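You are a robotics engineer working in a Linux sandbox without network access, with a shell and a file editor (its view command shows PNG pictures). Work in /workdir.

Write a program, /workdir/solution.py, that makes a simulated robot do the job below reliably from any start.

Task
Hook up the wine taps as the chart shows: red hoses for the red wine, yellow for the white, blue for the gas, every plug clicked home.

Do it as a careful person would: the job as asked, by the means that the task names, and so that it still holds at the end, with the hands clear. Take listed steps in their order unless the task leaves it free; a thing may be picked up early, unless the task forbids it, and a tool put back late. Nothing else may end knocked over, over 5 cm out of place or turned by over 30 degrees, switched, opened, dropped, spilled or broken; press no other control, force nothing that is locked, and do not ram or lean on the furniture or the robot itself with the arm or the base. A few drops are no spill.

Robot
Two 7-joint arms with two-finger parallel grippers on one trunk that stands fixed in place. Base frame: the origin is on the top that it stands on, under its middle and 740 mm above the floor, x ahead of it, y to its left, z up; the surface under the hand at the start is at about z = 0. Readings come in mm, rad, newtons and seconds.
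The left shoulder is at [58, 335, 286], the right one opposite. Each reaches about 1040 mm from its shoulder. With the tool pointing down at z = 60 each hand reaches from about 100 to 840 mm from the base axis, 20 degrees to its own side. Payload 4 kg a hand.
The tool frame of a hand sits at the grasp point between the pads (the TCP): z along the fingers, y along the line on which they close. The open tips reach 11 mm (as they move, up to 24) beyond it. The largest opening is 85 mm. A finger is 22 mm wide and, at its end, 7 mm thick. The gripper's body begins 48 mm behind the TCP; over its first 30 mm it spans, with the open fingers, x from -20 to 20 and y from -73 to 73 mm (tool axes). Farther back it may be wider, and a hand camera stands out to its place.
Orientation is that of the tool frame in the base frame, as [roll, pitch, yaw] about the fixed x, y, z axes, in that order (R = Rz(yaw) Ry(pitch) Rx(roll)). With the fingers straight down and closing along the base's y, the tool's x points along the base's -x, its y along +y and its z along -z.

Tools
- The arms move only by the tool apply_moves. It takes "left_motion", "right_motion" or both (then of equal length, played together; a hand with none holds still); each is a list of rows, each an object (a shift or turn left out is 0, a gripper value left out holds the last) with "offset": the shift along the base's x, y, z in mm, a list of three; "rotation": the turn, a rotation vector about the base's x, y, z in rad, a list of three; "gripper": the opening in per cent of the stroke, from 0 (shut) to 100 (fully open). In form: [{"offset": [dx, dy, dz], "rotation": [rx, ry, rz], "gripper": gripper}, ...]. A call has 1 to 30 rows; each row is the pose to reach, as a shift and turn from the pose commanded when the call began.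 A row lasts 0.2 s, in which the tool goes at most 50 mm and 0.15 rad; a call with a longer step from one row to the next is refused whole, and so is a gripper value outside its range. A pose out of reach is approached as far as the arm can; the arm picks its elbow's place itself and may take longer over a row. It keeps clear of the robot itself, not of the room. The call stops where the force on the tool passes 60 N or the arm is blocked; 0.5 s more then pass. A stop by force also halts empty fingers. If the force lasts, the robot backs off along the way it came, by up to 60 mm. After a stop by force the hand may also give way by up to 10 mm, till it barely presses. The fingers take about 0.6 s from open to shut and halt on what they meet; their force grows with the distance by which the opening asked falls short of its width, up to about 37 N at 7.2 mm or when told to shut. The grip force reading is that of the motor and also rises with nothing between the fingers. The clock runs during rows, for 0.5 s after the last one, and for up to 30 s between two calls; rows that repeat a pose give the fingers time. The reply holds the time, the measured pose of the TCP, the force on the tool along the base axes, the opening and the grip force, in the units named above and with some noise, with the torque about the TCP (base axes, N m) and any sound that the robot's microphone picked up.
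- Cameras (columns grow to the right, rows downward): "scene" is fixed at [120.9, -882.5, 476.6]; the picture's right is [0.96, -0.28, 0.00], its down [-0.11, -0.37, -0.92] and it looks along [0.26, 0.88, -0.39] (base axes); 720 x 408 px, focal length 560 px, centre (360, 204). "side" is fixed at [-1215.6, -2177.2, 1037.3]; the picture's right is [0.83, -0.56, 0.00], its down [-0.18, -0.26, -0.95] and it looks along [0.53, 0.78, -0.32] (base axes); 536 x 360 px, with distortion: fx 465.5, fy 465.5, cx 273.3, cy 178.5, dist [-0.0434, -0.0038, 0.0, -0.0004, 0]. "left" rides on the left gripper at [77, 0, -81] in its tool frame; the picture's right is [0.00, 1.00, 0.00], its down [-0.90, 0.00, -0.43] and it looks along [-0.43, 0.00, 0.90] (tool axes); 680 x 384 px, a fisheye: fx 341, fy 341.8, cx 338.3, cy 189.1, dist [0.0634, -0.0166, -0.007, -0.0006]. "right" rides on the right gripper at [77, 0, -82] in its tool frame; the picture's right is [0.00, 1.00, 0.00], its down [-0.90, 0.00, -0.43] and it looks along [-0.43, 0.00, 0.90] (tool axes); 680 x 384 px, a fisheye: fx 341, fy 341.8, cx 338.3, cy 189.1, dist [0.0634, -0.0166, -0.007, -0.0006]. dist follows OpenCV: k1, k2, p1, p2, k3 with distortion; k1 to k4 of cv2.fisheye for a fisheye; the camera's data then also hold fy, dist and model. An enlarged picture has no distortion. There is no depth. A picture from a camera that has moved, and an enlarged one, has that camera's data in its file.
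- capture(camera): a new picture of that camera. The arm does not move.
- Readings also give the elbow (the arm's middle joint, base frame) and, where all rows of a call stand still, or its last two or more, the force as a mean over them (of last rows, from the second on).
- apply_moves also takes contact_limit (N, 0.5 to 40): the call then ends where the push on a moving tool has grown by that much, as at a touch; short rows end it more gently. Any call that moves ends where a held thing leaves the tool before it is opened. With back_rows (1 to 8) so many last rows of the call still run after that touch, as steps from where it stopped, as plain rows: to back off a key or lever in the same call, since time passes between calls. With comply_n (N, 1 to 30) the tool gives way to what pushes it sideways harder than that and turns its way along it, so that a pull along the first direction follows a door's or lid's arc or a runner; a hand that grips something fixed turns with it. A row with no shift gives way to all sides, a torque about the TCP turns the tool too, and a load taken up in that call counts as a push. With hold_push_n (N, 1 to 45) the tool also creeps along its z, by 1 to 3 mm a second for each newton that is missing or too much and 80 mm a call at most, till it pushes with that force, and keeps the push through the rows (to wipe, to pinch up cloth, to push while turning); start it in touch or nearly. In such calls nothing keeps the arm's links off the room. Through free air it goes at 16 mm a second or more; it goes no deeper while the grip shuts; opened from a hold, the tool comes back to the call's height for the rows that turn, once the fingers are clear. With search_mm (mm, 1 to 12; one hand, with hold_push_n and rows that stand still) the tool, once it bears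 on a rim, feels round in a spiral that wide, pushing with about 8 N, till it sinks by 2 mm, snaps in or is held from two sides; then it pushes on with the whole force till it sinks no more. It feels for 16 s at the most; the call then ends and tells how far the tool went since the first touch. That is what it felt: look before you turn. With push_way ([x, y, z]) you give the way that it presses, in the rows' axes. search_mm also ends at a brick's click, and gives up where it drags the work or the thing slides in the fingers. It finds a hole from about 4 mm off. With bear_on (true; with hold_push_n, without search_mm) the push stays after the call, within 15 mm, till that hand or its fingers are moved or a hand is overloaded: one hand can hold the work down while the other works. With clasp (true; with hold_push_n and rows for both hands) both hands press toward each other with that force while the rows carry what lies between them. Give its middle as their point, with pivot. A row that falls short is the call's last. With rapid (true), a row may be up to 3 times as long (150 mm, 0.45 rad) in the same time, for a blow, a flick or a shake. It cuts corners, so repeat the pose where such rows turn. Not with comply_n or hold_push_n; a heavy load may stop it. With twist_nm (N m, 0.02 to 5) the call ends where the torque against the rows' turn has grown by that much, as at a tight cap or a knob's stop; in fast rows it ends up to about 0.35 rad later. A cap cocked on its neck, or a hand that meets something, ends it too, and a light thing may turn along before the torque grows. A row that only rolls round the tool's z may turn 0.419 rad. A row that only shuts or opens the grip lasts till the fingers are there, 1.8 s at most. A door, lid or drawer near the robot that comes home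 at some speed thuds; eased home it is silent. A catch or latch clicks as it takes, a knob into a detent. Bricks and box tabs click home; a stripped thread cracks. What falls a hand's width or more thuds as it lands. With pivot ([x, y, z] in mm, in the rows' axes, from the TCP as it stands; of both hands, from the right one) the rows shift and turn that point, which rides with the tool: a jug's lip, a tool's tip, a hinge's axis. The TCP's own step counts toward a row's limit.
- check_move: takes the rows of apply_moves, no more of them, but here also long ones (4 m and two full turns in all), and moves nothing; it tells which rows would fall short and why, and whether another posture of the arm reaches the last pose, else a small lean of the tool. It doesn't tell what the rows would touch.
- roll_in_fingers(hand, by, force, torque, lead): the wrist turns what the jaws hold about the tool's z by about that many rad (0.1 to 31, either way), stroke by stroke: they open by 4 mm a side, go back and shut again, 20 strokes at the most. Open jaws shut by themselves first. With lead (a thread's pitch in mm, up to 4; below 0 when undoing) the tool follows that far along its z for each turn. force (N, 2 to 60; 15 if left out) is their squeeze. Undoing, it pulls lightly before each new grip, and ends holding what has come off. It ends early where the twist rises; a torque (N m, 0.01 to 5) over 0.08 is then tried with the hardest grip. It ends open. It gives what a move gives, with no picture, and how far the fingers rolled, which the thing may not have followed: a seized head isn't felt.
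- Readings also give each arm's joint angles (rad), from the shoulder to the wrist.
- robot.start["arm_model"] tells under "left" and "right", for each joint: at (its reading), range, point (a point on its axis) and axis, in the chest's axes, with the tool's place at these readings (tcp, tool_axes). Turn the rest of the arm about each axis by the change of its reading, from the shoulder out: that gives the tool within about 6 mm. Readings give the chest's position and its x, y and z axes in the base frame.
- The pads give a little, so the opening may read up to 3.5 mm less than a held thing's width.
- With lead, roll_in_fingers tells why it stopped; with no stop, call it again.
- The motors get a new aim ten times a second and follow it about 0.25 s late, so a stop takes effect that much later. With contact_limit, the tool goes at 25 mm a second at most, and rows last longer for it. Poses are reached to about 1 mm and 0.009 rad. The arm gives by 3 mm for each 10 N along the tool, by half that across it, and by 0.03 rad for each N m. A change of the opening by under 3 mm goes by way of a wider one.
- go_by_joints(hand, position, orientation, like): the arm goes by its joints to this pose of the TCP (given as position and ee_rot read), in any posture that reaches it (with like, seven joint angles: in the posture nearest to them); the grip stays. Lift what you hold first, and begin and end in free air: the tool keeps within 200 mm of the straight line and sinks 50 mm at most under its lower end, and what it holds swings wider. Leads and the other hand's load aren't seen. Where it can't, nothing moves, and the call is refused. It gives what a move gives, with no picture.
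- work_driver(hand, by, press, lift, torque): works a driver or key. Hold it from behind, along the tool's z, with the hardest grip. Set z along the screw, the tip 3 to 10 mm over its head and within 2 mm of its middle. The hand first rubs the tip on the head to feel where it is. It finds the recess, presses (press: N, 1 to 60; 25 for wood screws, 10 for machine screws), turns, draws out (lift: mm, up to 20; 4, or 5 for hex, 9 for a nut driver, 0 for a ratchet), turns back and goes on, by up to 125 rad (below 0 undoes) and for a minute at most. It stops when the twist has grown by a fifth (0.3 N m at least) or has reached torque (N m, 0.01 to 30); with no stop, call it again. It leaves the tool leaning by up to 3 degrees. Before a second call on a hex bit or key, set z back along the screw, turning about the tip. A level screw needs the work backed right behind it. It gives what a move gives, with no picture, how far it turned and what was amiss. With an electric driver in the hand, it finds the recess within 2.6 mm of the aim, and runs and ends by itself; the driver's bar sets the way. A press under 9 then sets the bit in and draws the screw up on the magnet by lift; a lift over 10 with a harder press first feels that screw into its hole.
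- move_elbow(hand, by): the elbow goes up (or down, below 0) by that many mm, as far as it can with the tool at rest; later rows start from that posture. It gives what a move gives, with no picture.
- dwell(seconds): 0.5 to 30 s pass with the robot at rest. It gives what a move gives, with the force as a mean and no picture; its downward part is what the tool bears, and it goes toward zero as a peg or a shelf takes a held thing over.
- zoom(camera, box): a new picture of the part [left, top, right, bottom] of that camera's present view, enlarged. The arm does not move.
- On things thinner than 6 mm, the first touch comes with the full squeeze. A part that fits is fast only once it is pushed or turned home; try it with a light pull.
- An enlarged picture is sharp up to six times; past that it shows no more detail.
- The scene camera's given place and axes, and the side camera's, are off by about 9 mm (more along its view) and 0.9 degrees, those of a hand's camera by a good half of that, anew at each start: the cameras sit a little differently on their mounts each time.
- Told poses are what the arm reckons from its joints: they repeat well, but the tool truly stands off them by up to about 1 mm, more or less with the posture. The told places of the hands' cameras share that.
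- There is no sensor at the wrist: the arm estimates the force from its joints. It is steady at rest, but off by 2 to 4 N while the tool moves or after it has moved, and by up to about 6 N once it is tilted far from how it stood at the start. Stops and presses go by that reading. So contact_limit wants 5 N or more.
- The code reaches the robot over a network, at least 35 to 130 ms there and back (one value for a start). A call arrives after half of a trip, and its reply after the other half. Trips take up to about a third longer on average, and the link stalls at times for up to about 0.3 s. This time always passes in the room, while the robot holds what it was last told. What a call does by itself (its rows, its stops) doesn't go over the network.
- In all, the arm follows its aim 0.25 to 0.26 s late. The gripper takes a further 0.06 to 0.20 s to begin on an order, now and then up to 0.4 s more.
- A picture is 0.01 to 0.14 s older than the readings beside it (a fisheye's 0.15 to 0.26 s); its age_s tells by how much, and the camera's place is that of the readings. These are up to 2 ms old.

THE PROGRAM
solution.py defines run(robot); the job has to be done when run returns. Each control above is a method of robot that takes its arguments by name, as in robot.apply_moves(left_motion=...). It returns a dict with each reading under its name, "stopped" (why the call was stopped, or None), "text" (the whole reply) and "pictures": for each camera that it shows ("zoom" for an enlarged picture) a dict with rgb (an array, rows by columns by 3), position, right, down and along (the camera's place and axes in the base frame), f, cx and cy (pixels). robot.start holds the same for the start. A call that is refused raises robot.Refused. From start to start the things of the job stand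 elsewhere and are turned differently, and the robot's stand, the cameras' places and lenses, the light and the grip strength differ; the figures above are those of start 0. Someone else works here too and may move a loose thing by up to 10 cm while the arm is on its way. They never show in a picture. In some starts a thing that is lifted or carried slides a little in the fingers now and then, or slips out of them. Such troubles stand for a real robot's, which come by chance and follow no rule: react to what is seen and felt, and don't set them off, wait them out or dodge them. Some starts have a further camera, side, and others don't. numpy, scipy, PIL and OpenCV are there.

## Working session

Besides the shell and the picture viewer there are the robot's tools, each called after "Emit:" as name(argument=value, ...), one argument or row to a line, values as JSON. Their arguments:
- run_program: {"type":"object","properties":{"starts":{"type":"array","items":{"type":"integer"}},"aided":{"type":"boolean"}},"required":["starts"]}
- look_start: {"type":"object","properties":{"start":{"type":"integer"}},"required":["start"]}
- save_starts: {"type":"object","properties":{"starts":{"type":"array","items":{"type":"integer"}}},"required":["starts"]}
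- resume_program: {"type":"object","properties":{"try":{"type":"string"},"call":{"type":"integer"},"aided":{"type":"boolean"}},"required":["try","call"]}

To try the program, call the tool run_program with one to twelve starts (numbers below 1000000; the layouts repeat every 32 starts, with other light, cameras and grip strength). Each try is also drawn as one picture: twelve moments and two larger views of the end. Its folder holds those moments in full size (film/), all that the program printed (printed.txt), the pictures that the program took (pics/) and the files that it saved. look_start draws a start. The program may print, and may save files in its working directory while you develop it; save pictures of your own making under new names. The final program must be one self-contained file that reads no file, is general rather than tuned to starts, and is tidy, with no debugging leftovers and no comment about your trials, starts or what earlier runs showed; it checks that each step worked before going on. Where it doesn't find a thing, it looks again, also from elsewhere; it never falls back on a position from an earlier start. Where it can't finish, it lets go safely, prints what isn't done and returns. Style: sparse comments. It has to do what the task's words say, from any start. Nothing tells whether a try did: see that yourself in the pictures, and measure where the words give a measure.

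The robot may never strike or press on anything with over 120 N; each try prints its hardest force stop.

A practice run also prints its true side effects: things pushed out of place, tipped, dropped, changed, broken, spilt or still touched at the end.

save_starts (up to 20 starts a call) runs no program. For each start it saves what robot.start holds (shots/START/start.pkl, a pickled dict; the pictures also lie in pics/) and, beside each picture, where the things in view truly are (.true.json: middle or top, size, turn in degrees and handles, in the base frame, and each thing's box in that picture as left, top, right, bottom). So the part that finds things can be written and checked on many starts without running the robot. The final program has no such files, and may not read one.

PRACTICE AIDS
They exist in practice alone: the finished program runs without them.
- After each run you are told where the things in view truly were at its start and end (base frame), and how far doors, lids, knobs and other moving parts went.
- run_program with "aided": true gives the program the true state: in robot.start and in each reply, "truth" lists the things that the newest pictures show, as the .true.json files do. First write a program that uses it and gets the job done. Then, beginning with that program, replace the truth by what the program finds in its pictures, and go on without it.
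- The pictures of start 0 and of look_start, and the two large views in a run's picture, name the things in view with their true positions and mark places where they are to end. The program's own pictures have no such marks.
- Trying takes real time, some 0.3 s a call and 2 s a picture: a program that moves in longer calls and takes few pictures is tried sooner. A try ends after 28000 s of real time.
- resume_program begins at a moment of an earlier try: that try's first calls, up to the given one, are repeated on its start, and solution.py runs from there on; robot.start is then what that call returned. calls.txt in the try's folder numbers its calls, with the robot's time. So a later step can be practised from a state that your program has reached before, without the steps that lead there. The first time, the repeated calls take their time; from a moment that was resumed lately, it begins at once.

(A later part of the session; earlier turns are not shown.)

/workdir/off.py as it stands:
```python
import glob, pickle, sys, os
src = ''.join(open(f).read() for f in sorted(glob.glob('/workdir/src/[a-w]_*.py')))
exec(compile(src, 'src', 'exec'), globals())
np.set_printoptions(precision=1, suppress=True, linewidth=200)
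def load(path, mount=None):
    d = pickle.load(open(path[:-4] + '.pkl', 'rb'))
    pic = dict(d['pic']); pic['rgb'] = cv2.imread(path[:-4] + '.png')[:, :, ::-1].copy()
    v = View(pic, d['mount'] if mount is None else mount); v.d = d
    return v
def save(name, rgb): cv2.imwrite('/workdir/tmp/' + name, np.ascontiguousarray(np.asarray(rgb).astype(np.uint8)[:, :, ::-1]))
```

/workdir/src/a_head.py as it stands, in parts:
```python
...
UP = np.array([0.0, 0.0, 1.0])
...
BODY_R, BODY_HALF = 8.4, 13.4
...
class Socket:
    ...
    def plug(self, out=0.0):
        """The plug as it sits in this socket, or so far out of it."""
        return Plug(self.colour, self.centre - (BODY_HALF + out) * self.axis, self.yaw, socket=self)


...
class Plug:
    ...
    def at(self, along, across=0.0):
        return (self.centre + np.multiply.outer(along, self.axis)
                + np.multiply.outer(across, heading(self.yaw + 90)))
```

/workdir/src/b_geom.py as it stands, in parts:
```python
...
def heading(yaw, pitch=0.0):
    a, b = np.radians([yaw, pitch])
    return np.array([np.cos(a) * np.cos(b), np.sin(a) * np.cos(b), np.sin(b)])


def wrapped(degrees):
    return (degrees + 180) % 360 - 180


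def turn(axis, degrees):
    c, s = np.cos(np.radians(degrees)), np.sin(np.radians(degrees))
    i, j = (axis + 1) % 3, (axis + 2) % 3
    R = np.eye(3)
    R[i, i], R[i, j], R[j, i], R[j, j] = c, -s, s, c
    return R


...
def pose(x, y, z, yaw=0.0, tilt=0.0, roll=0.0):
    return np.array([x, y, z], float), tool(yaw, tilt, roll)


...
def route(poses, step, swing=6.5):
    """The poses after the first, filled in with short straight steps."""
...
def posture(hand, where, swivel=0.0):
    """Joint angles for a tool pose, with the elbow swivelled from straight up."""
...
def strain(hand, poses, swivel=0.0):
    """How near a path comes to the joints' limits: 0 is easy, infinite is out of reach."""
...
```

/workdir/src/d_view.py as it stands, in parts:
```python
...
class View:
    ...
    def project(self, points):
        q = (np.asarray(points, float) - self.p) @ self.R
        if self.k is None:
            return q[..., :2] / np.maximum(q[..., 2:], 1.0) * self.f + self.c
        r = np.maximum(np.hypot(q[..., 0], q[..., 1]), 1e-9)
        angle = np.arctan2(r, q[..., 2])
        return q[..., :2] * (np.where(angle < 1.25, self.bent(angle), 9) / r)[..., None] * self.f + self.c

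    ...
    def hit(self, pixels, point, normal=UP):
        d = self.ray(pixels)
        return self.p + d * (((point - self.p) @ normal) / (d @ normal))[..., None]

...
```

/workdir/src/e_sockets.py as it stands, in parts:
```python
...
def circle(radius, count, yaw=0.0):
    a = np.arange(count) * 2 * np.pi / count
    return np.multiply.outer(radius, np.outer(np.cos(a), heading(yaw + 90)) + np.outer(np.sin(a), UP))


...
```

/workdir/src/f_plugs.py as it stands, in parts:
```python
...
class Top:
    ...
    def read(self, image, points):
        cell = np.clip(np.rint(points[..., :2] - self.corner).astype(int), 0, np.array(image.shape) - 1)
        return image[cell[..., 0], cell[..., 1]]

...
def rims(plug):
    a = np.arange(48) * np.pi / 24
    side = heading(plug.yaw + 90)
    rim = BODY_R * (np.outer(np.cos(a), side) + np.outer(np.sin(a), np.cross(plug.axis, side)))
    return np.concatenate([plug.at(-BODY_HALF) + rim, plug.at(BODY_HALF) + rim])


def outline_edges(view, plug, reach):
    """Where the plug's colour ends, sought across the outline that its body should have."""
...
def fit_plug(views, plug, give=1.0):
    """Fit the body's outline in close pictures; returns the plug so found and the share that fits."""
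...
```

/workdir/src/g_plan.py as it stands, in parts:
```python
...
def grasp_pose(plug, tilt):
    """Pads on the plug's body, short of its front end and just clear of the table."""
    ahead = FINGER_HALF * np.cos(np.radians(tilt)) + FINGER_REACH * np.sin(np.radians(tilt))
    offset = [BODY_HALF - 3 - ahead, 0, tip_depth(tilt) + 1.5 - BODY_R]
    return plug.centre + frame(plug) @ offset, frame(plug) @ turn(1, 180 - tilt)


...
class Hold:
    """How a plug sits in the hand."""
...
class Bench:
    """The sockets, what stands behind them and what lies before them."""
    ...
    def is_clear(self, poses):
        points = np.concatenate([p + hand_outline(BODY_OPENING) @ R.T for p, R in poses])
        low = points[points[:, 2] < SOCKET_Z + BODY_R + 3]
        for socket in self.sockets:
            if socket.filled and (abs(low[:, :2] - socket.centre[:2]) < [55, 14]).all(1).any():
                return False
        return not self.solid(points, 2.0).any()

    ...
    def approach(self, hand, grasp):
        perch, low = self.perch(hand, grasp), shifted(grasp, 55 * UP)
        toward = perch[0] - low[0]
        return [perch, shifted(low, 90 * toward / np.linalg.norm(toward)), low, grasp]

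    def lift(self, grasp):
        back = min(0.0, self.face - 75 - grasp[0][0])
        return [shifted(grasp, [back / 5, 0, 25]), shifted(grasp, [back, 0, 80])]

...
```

View /workdir/runs/010_start4/film.png

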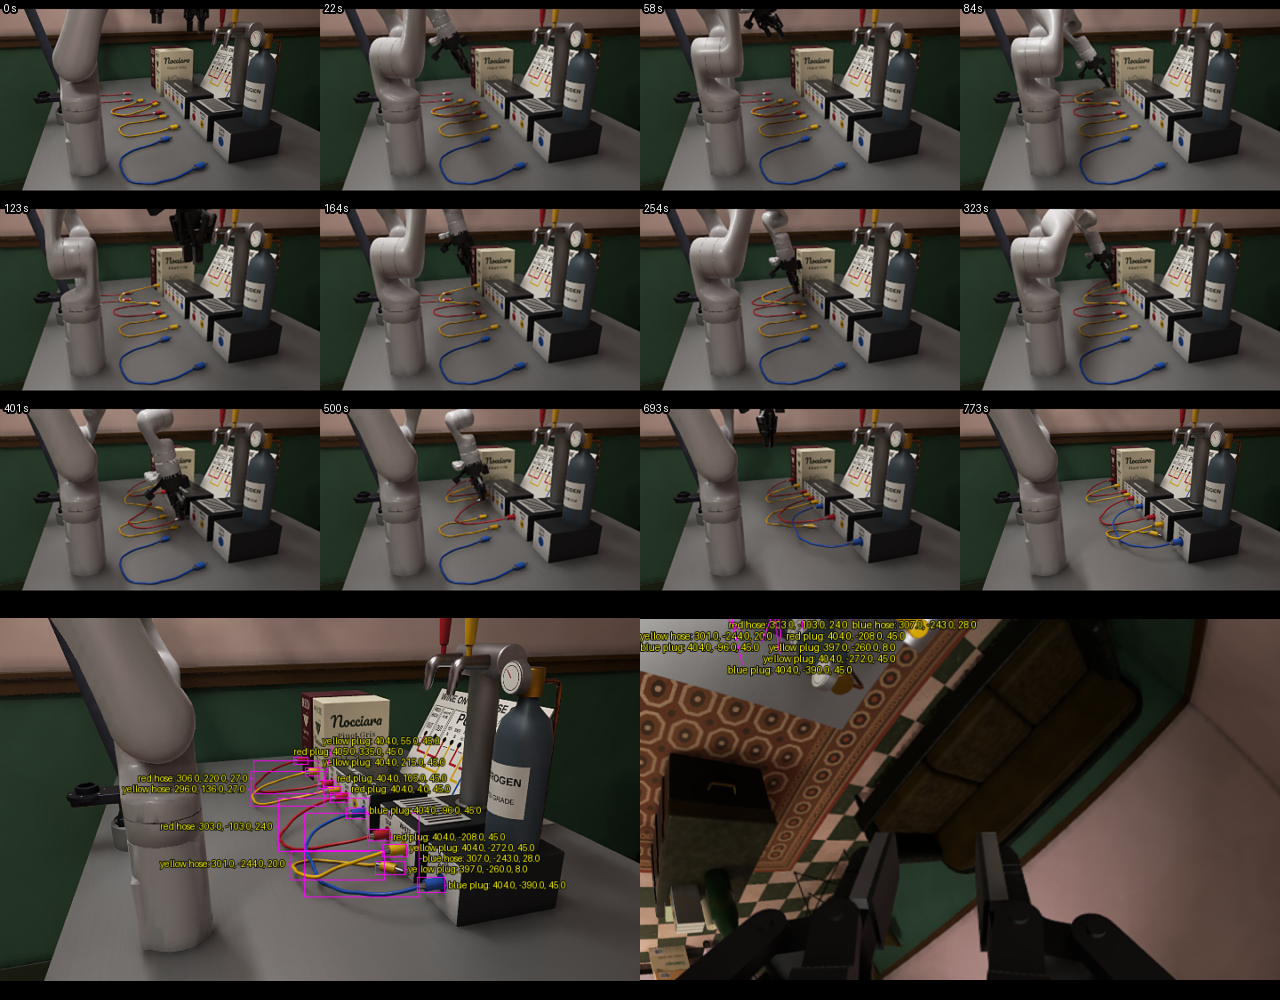

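```bash
cd /workdir/runs; grep -E 'CONNECT|SHIFT|SETBACK|pop|pushed|REFUSED|fall|short' 010_start12/log.txt | cut -c1-100 | sed 's/^ *//' | tr '\n' '|' ; cd ..; cat > tmp/t4.py <<'EOF'
exec(open('/workdir/off.py').read())
def closeups(pat):
    for d in sorted(glob.glob(pat)):
        fs=[f for f in sorted(glob.glob(d+'/p*.pkl')) if pickle.load(open(f,'rb'))['tag']=='look_closely']
        for a,b in zip(fs[::2],fs[1::2]):
            vs=[load(a),load(b)]; c=vs[1].hit([340.,340.],BODY_R*UP)
            q=min([q for q in vs[1].d['truth'] if 'plug' in q['name']],key=lambda q:np.linalg.norm(q['centre']-c))
            yaw=wrapped(q['yaw']+90); yaw=wrapped(yaw+180) if abs(yaw)>110 else yaw
            yield vs,Plug(q['name'].split()[0],np.array(q['centre'])-1.5*heading(yaw),yaw),q,b
if __name__=='__main__':
  tiles=[]
  for vs,p,q,f in closeups('runs/010_start4'):
    p.centre[2]=8.5
    g,share=fit_plug(vs,p)
    for v in vs:
        im=v.rgb.copy(); e,_=outline_edges(v,g,2.0)
        cv2.polylines(im,[cv2.convexHull(v.project(rims(p)).astype(np.float32)).astype(np.int32)],True,(0,255,0),1)
        for x in e: cv2.circle(im,(int(x[0]+.5),int(x[1]+.5)),2,(255,255,255),-1)
        tiles.append(im[160:520,190:490])
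  save('m.png',np.vstack([np.hstack(tiles[i:i+4]) for i in (2,12)]))
EOF
python3 tmp/t4.py
```

```text
[36] CONNECT red [326.4 256.1   8.4] 0|[62] pushed [ 2.1  1.  -0.7] ['heard: snap']|[73] CONNECT red [356.8 118.2   8.4] 2|[95] pushed [ 0.9  1.3 -1.3] ['heard: snap']|[106] CONNECT yellow [313.7 111.2   8.4] 1|[132] pushed [ 6.   1.  -0.4] ['heard: snap']|[143] CONNECT blue [ 359.8 -501.2    8.4] 9|[152] t=241.6 apply_moves right hand out of reach, approached as far as the arm can: row 3 (row 3:|[152] SETBACK stopped in row 3 (right hand): the arm was blocked (forearm on something outside); t|[162] CONNECT blue [ 333.5 -333.2    8.4] 6|[214] pushed [-0.1 -0.4  0.5] ['heard: snap']|[222] CONNECT blue [ 342.1 -427.4    8.4] 9|[232] t=364.1 apply_moves left hand out of reach, approached as far as the arm can: row 1 (row 1: |[249] pushed [ 0.8 -0.7 -0.6] ['heard: snap']|[257] CONNECT red [ 361.9 -146.3    8.4] 7|[282] pushed [ 1.4 -0.4 -0.8] ['heard: snap']|[290] SHIFT red [ 372.5 -138.9    8.4] [ 345.9 -149. ] [-32.6  14.3   3. ]|[312] CONNECT red [ 342.7 -115.9    8.4] 4|[334] pushed [-5.6 -0.1 -4.1] []|[343] pushed [ 0.8  0.1 -1.2] ['heard: snap']|[348] SHIFT yellow [359.6 -19.6   8.4] [332.  -12.3] [-16.  -37.3   3. ]|[368] CONNECT yellow [342.  -63.8   8.4] 3|[393] pushed [ 0.5 -0.6 -1.9] ['heard: snap']|[401] CONNECT yellow [ 246.5 -269.4    8.4] 8|[426] pushed [-7.1 -1.1 -2.4] []|[433] pushed [-6.8 -0.7 -2.2] []|[437] SETBACK stopped in row 2 (left hand): the force on the tool changed by as much as was asked;|[447] CONNECT yellow [ 250.  -276.6    8.4] 8|[473] pushed [-0.1 -0.3  0.2] ['heard: snap']|[484] SHIFT yellow [ 343.4 -212.6    8.4] [ 311.9 -228.9] [-3.3 -6.9  3. ]|[489] SETBACK the hose is not where it was|[499] CONNECT yellow [ 344.6 -213.1    8.4] 5|[519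] SETBACK stopped in row 2 (left hand): the force on the tool changed by as much as was asked;|[529] SHIFT yellow [ 345.6 -213.7    8.4] [ 321. -228.] [-33.8  30.8   3. ]|[542] t=880.0 apply_moves heard: pop | hardest press of base, trunk or arm so far: 69 N | stops so|[543] SETBACK stopped (left hand): the arm was blocked; the commanded pose is now the measured one|[546] t=886.0 go_by_joints heard: pop, thud | hardest press of base, trunk or arm so far: 69 N | s|[546] SETBACK stopped (left hand): the held thing left the tool; the commanded pose is now the mea|[556] CONNECT yellow [ 321.5 -147.8    8.4] 5|[580] pushed [ 0.4 -0.6  0.1] ['heard: snap']|
```

View /workdir/tmp/m.png

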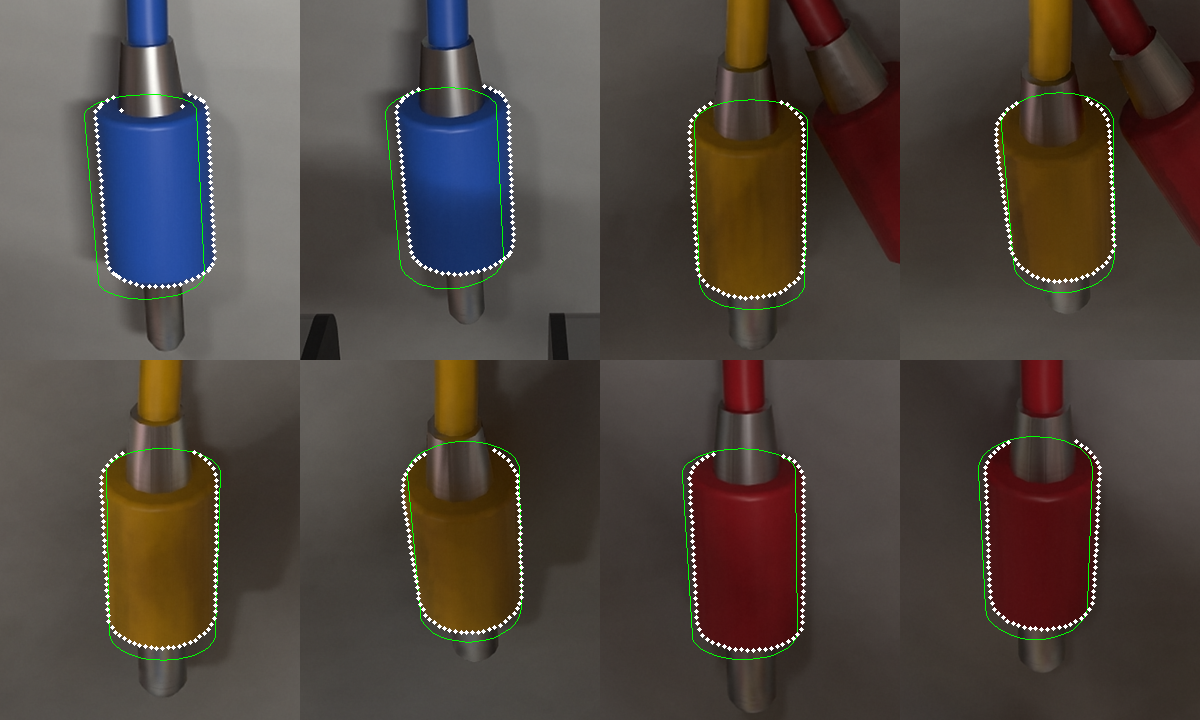

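```bash
cd /workdir; cat > tmp/t5.py <<'EOF'
__name__='x'; exec(open('/workdir/tmp/t4.py').read())
def rims2(plug,H,c,R):
    a = np.arange(48) * np.pi / 24
    side = heading(plug.yaw + 90)
    rim = (np.outer(np.cos(a), side) + np.outer(np.sin(a), np.cross(plug.axis, side)))
    return np.concatenate([plug.at(s*h) + r*rim for s in (-1,1) for h,r in ((H-c,R),(H-.3*c,R-.3*c),(H,R-c))])
ways = np.column_stack([f(np.arange(120) * np.pi / 60) for f in (np.cos, np.sin)])
res=[]
for vs,p,q,f in closeups('runs/010_start*'):
    p.centre[2]=8.5
    g,share=fit_plug(vs,p); S=[outline_edges(v,g,2.0) for v in vs]
    def mis(x):
        pl=Plug(p.colour,x[:3],x[3])
        return np.concatenate([(e@ways.T-(v.project(rims2(pl,*x[4:]))@ways.T).max(0)).max(1)/sc for v,(e,sc) in zip(vs,S)])
    r=least_squares(mis,[*g.centre,g.yaw,13,1.5,8.5],loss='cauchy',f_scale=.2,diff_step=1e-4)
    d=(r.x[:3]-q['centre'])@turn(2,p.yaw)
    res.append([*d[:2],r.x[2],*r.x[4:],q['tilt'],np.median(abs(r.fun))])
res=np.array(res); np.set_printoptions(precision=2); print(np.median(res,0),res.std(0),len(res)); print(res[:,6])
EOF
timeout 300 python3 tmp/t5.py; grep -E '^\[(146|147|148|149|150|151|152|232|53[5-9]|54[0-6])\]' runs/010_start12/calls_full.txt | cut -c1-420 | sed 's/rpy=[^]]*\]//; s/the commanded pose.*//'
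```

```text
[146] t=235.4 apply_moves right  p=[336.1, -501.7, 168.4]  F=[1.9, 2.4, 0.9] w=23.7 g=0.1 q=[-2.861, -0.431, -1.887, 2.131, -0.618, 0.925, -1.707] 
[147] t=236.5 dwell None  
[148] t=236.5 zoom right box=[268, 88, 399, 219] 
[149] t=237.7 apply_moves right  p=[356.9, -501.1, 80.7]  F=[0.2, 0.9, 0.1] w=23.7 g=0.0 q=[-2.991, -0.7, -2.007, 2.203, -1.016, 0.848, -1.379] 
[150] t=238.8 dwell None  
[151] t=238.8 zoom right box=[237, 90, 435, 288] 
[152] t=241.6 apply_moves right  p=[361.8, -497.9, 52.6]  F=[-0.3, 1.6, 1.2] w=23.7 g=0.1 q=[-3.051, -1.11, -1.648, 2.382, -1.515, 1.44, -0.689] right hand out of reach, approached as far as the arm can: row 3 (row 3: joint 1 at its end (1 is at the shoulder); short by 3.0 mm and 0.017 rad) | the right forearm leant on something, up to 70 N | hardest press of base, trunk or arm so far: 69 N
[232] t=364.1 apply_moves left  p=[333.9, -419.4, 50.6]  F=[0.4, 0.4, 1.1] w=24.1 g=0.1 q=[1.307, 1.463, 0.559, 0.04, -0.358, 1.435, 2.363] left hand out of reach, approached as far as the arm can: row 1 (row 1: joint 4 at its end (1 is at the shoulder); short by 4.0 mm and 0.0 rad) | hardest press of base, trunk or arm so far: 69 N | stops so far: 1
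[535] t=866.6 apply_moves left  p=[319.0, -225.7, 46.5]  F=[0.6, 2.0, -2.0] w=16.8 g=0.0 q=[1.133, 0.969, 0.005, 1.168, -0.009, 1.002, 1.363] hardest press of base, trunk or arm so far: 69 N | stops so far: 1
[536] t=868.2 apply_moves left contact_limit=9 p=[319.2, -225.5, 24.4]  F=[0.2, 2.9, 0.0] w=16.8 g=0.0 q=[1.131, 1.0, 0.002, 1.178, -0.005, 0.962, 1.361] hardest press of base, trunk or arm so far: 69 N | stops so far: 1
[537] t=869.3 apply_moves left  p=[319.2, -225.4, 24.3]  F=[0.4, 3.1, -0.1] w=8.5 g=31.5 q=[1.131, 1.0, 0.002, 1.178, -0.005, 0.96, 1.361] hardest press of base, trunk or arm so far: 69 N | stops so far: 1
[538] t=873.2 apply_moves left contact_limit=10 p=[291.1, -206.9, 49.7]  F=[4.1, -5.8, -1.7] w=8.5 g=32.0 q=[1.101, 0.908, -0.117, 1.306, 0.117, 0.927, 1.772] hardest press of base, trunk or arm so far: 69 N | stops so far: 1 | stopped in row 9 (left hand): the force on the tool changed by as much as was asked; 
[539] t=874.7 apply_moves left contact_limit=12 p=[288.3, -201.9, 30.1]  F=[2.8, -8.9, -0.1] w=8.5 g=32.0 q=[1.091, 0.93, -0.134, 1.337, 0.134, 0.88, 1.813] hardest press of base, trunk or arm so far: 69 N | stops so far: 1
[540] t=876.6 apply_moves left  p=[289.5, -205.6, 32.0]  F=[1.6, 1.5, 0.0] w=23.1 g=0.6 q=[1.089, 0.93, -0.134, 1.328, 0.134, 0.88, 1.806] hardest press of base, trunk or arm so far: 69 N | stops so far: 1
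[541] t=878.7 apply_moves left  p=[302.6, -194.2, 116.7]  F=[9.3, -10.1, -14.6] w=24.8 g=6.7 q=[1.056, 0.869, -0.164, 1.148, 0.129, 1.213, 1.806] hardest press of base, trunk or arm so far: 69 N | stops so far: 2 | stopped in row 8 (left hand): the arm was blocked; 
[542] t=880.0 apply_moves left  p=[301.6, -192.8, 116.1]  F=[0.2, -5.8, -11.4] w=24.4 g=3.7 q=[0.965, 1.019, -0.239, 0.885, 0.031, 1.501, 1.948] heard: pop | hardest press of base, trunk or arm so far: 69 N | stops so far: 3 | stopped in row 4 (left hand): the arm was blocked; 
[543] t=881.7 go_by_joints left  p=[307.9, -203.1, 160.1]  F=[5.2, -8.9, -9.5] w=24.1 g=6.2 q=[1.04, 1.03, 0.033, 0.703, -0.223, 1.698, 2.077] hardest press of base, trunk or arm so far: 69 N | stops so far: 4 | stopped (left hand): the arm was blocked; 
[544] t=883.4 apply_moves left  p=[315.9, -204.5, 170.7]  F=[4.5, -9.2, -10.5] w=24.1 g=5.8 q=[1.026, 1.089, 0.0, 0.55, -0.19, 1.822, 1.998] hardest press of base, trunk or arm so far: 69 N | stops so far: 5 | stopped in row 5 (left hand): the arm was blocked; 
[545] t=884.8 apply_moves left  p=[298.3, -202.4, 154.1]  F=[5.1, -11.4, -10.9] w=24.4 g=6.2 q=[1.035, 0.892, -0.023, 0.99, -0.182, 1.415, 2.063] hardest press of base, trunk or arm so far: 69 N | stops so far: 6 | stopped in row 3 (left hand): the arm was blocked; 
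[546] t=886.0 go_by_joints left  p=[278.0, -175.1, 247.7]  F=[1.1, 1.5, 4.3] w=22.4 g=0.1 q=[1.018, 0.71, -0.045, 1.045, -0.194, 1.506, 2.094] heard: pop, thud | hardest press of base, trunk or arm so far: 69 N | stops so far: 6 | stopped (left hand): the held thing left the tool; Traceback (most recent call last):
  File "/workdir/tmp/t5.py", line 1, in <module>
    __name__='x'; exec(open('/workdir/tmp/t4.py').read())
                  ~~~~^^^^^^^^^^^^^^^^^^^^^^^^^^^^^^^^^^^
  File "<string>", line 1, in <module>
  File "<string>", line 3, in <module>
  File "src", line 32, in <module>
    return _process_class(cls, init, repr, eq, order, unsafe_hash,
                          frozen, match_args, kw_only, slots,
                          weakref_slot)
    and _is_type(type, cls, dataclasses, dataclasses.KW_ONLY,
        ~~~~~~~~^^^^^^^^^^^^^^^^^^^^^^^^^^^^^^^^^^^^^^^^^^^^^
                 _is_kw_only))):
                 ^^^^^^^^^^^^
    ns = sys.modules.get(cls.__module__).__dict__
         ^^^^^^^^^^^^^^^^^^^^^^^^^^^^^^^^^^^^^^^^
AttributeError: 'NoneType' object has no attribute '__dict__'. Did you mean: '__dir__'?
```

View /workdir/runs/010_start12/film.png

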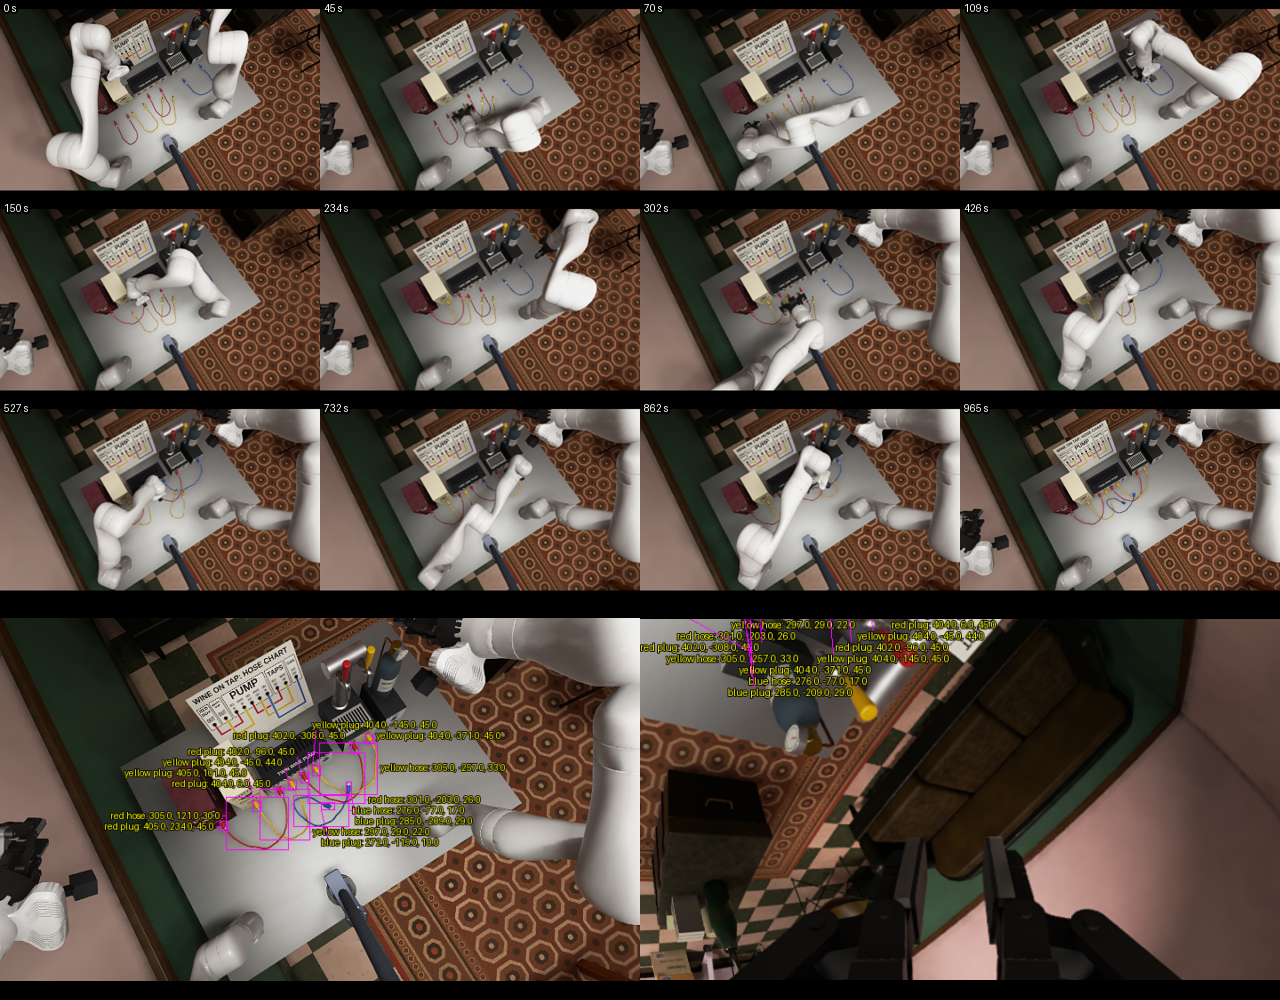

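```bash
cd /workdir; sed -i "s/^__name__='x'; exec(open('\/workdir\/tmp\/t4.py').read())/exec(open('\/workdir\/tmp\/t4.py').read().split('if __name__')[0])/" tmp/t5.py; timeout 300 python3 tmp/t5.py; grep -E '^\[(141|144|145)\]' runs/010_start12/calls_full.txt | cut -c1-300; grep -E '\] way' runs/010_start*/log.txt | sed 's/.*way//' | tr '\n' '|'; python3 - <<'EOF'
import pickle
d=pickle.load(open('/workdir/shots/0/start.pkl','rb'))
print([j['range'] for j in d['arm_model']['right']['joints']] if 'joints' in d['arm_model']['right'] else d['arm_model']['right'])
EOF
```

```text
[-1.78  0.29  8.16 12.87  0.72  8.36 90.    0.07] [1.24 1.01 1.29 0.31 0.59 0.13 2.51 0.03] 37
[90. 90. 90. 90. 86. 90. 90. 90. 90. 90. 84. 90. 90. 90. 90. 90. 90. 90. 90. 90. 90. 90. 90. 81. 87. 90. 90. 83. 90. 90. 90. 81. 90. 90. 90. 90. 90.]
[141] t=216.2 go_by_joints right  p=[305.8, -260.4, 280.0] rpy=[-3.14, -0.26, 3.136] F=[1.0, 0.5, -1.0] w=30.4 g=0.1 q=[0.148, 0.108, -0.065, 1.873, -0.047, 1.417, 2.937] 
[144] t=234.0 go_by_joints right  p=[305.7, -501.0, 299.8] rpy=[3.142, 0.086, -3.035] F=[-0.2, 1.1, -0.2] w=30.4 g=0.2 q=[-2.264, -0.197, -1.333, 1.906, -0.279, 1.25, -2.021] 
[145] t=234.0 check_move right  
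 right 35 0 0 0.29| right 20 0 0 0.07| left 15 0 0 0.3| left 20 -15 0 0.5| left 15 0 0 0.05| left 15 0 0 0.05| left 15 0 0 0.16| left 15 0 0 0.11| left 0 0 0 0.12| left 15 0 0 0.05| right 35 0 0 0.6| right 15 0 0 0.05| right 10 0 0 0.13| right 0 0 0 0.12| right 15 0 0 0.05| right 25 0 0 0.05| right 15 0 0 0.09| right 25 0 0 0.05| right 5 0 -20 0.67| left 20 0 0 0.39| left 25 -30 0 1.59| left 20 0 0 0.15| left 30 0 0 0.62| left 15 0 0 0.05| left 0 0 0 0.13| left 10 0 0 0.36| left 15 -15 0 0.43| left 15 -15 0 0.42| left 0 0 0 0.12| left 15 0 0 0.05| left 0 0 0 0.12| left 15 0 0 0.06| right 30 0 0 0.16| right 5 0 -20 1.41| right 15 0 0 0.05| right 15 0 0 0.05| right 30 0 0 0.52| left 15 0 0 0.45| right 15 0 0 0.3| left 15 0 0 0.37| left 15 0 0 0.05| left 15 0 0 0.05| left 20 -15 0 0.48| left 0 0 0 0.12| left 0 0 0 0.12| left 15 0 0 0.07|{'at': [-0.37315, 0.35273, -0.99833, 1.67325, 0.3077, 1.28317, 2.45585], 'range': [[-3.05433, 3.05433], [-2.19911, 2.19911], [-3.05433, 3.05433], [0.03491, 2.53073], [-3.05433, 3.05433], [-2.04204, 2.04204], [-3.05433, 3.05433]], 'point': [[60.0, -330.0, -128.3], [58.0, -335.0, 0.0], [123.4, -367.4, 197.5], [187.6, -388.9, 396.8], [339.0, -257.3, 339.8], [417.6, -192.9, 309.9], [417.8, -192.6, 142.5]], 'axis': [[0.0, 0.0, 1.0], [0.3646, 0.9312, 0.0], [-0.3216, 0.1259, -0.9385], [-0.537, 0.7921, 0.2903], [-0.7429, -0.6071, 0.2821], [-0.6328, 0.7743, -0.0002], [-0.0015, -0.0009, 1.0]], 'slides': [False, False, False, False, False, False, False], 'tcp': [418.0, -192.4, 0.4], 'tool_axes': [[-1.0, 0.0005, -0.0015], [0.0005, 1.0, 0.0009], [0.0015, 0.0009, -1.0]]}
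```

```bash
cd /workdir; cat > tmp/t6.py <<'EOF'
exec(open('/workdir/off.py').read())
np.set_printoptions(precision=2)
v=load('runs/010_start12/p0148.png')
S=[Socket(c,p,y) for c,p,y,f in v.d['sockets']]
for i,j in [(0, 2), (1, 3), (4, 7), (5, 8), (6, 9)]: S[i].partner,S[j].partner=S[j],S[i]
b=Bench(S); plug=Plug('blue',np.array([359.8,-501.2,8.4]),9)
for tilt in (0,10):
  grasp=grasp_pose(plug,tilt); hold=Hold(grasp,plug)
  path=[*b.approach('right',grasp),*b.lift(grasp),hold.pose(S[9].plug(32)),hold.pose(S[9].plug())]
  print(tilt,strain('right',path),b.is_clear(route(path[1:],40,20)))
  for w in path[::2]+path[-1:]: print(w[0],posture('right',w))
EOF
python3 tmp/t6.py
```

```text
0 0.2699220676353372 False
[ 305.36 -501.29  300.  ] [-0.61  0.   -0.    1.88 -0.    1.26 -2.38]
[ 359.21 -501.29   80.  ] [-0.52  0.46 -0.    2.16 -0.    0.52 -2.46]
[ 355.44 -501.29   50.  ] [-0.53  0.54 -0.    2.19 -0.    0.41 -2.46]
[ 369.13 -491.15   61.6 ] [-0.48  0.52 -0.    2.16 -0.    0.47 -2.66]
[ 401.13 -491.15   61.6 ] [-0.44  0.55 -0.    2.07 -0.    0.52 -2.7 ]
10 inf True
[ 305.36 -501.91  300.  ] [-0.75 -0.08  0.    1.98 -0.15  1.14 -2.18]
[ 355.34 -501.91   81.55] [-0.64  0.41 -0.    2.29 -0.38  0.34 -1.99]
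[ 352.34 -501.91   51.55] [-0.65  0.5  -0.    2.32 -0.58  0.23 -1.78]
[ 365.21 -491.15   63.15] [-0.57  0.46 -0.    2.32 -0.42  0.23 -2.17]
[ 397.21 -491.15   63.15] [-0.52  0.5  -0.    2.23 -0.32  0.27 -2.32]
```

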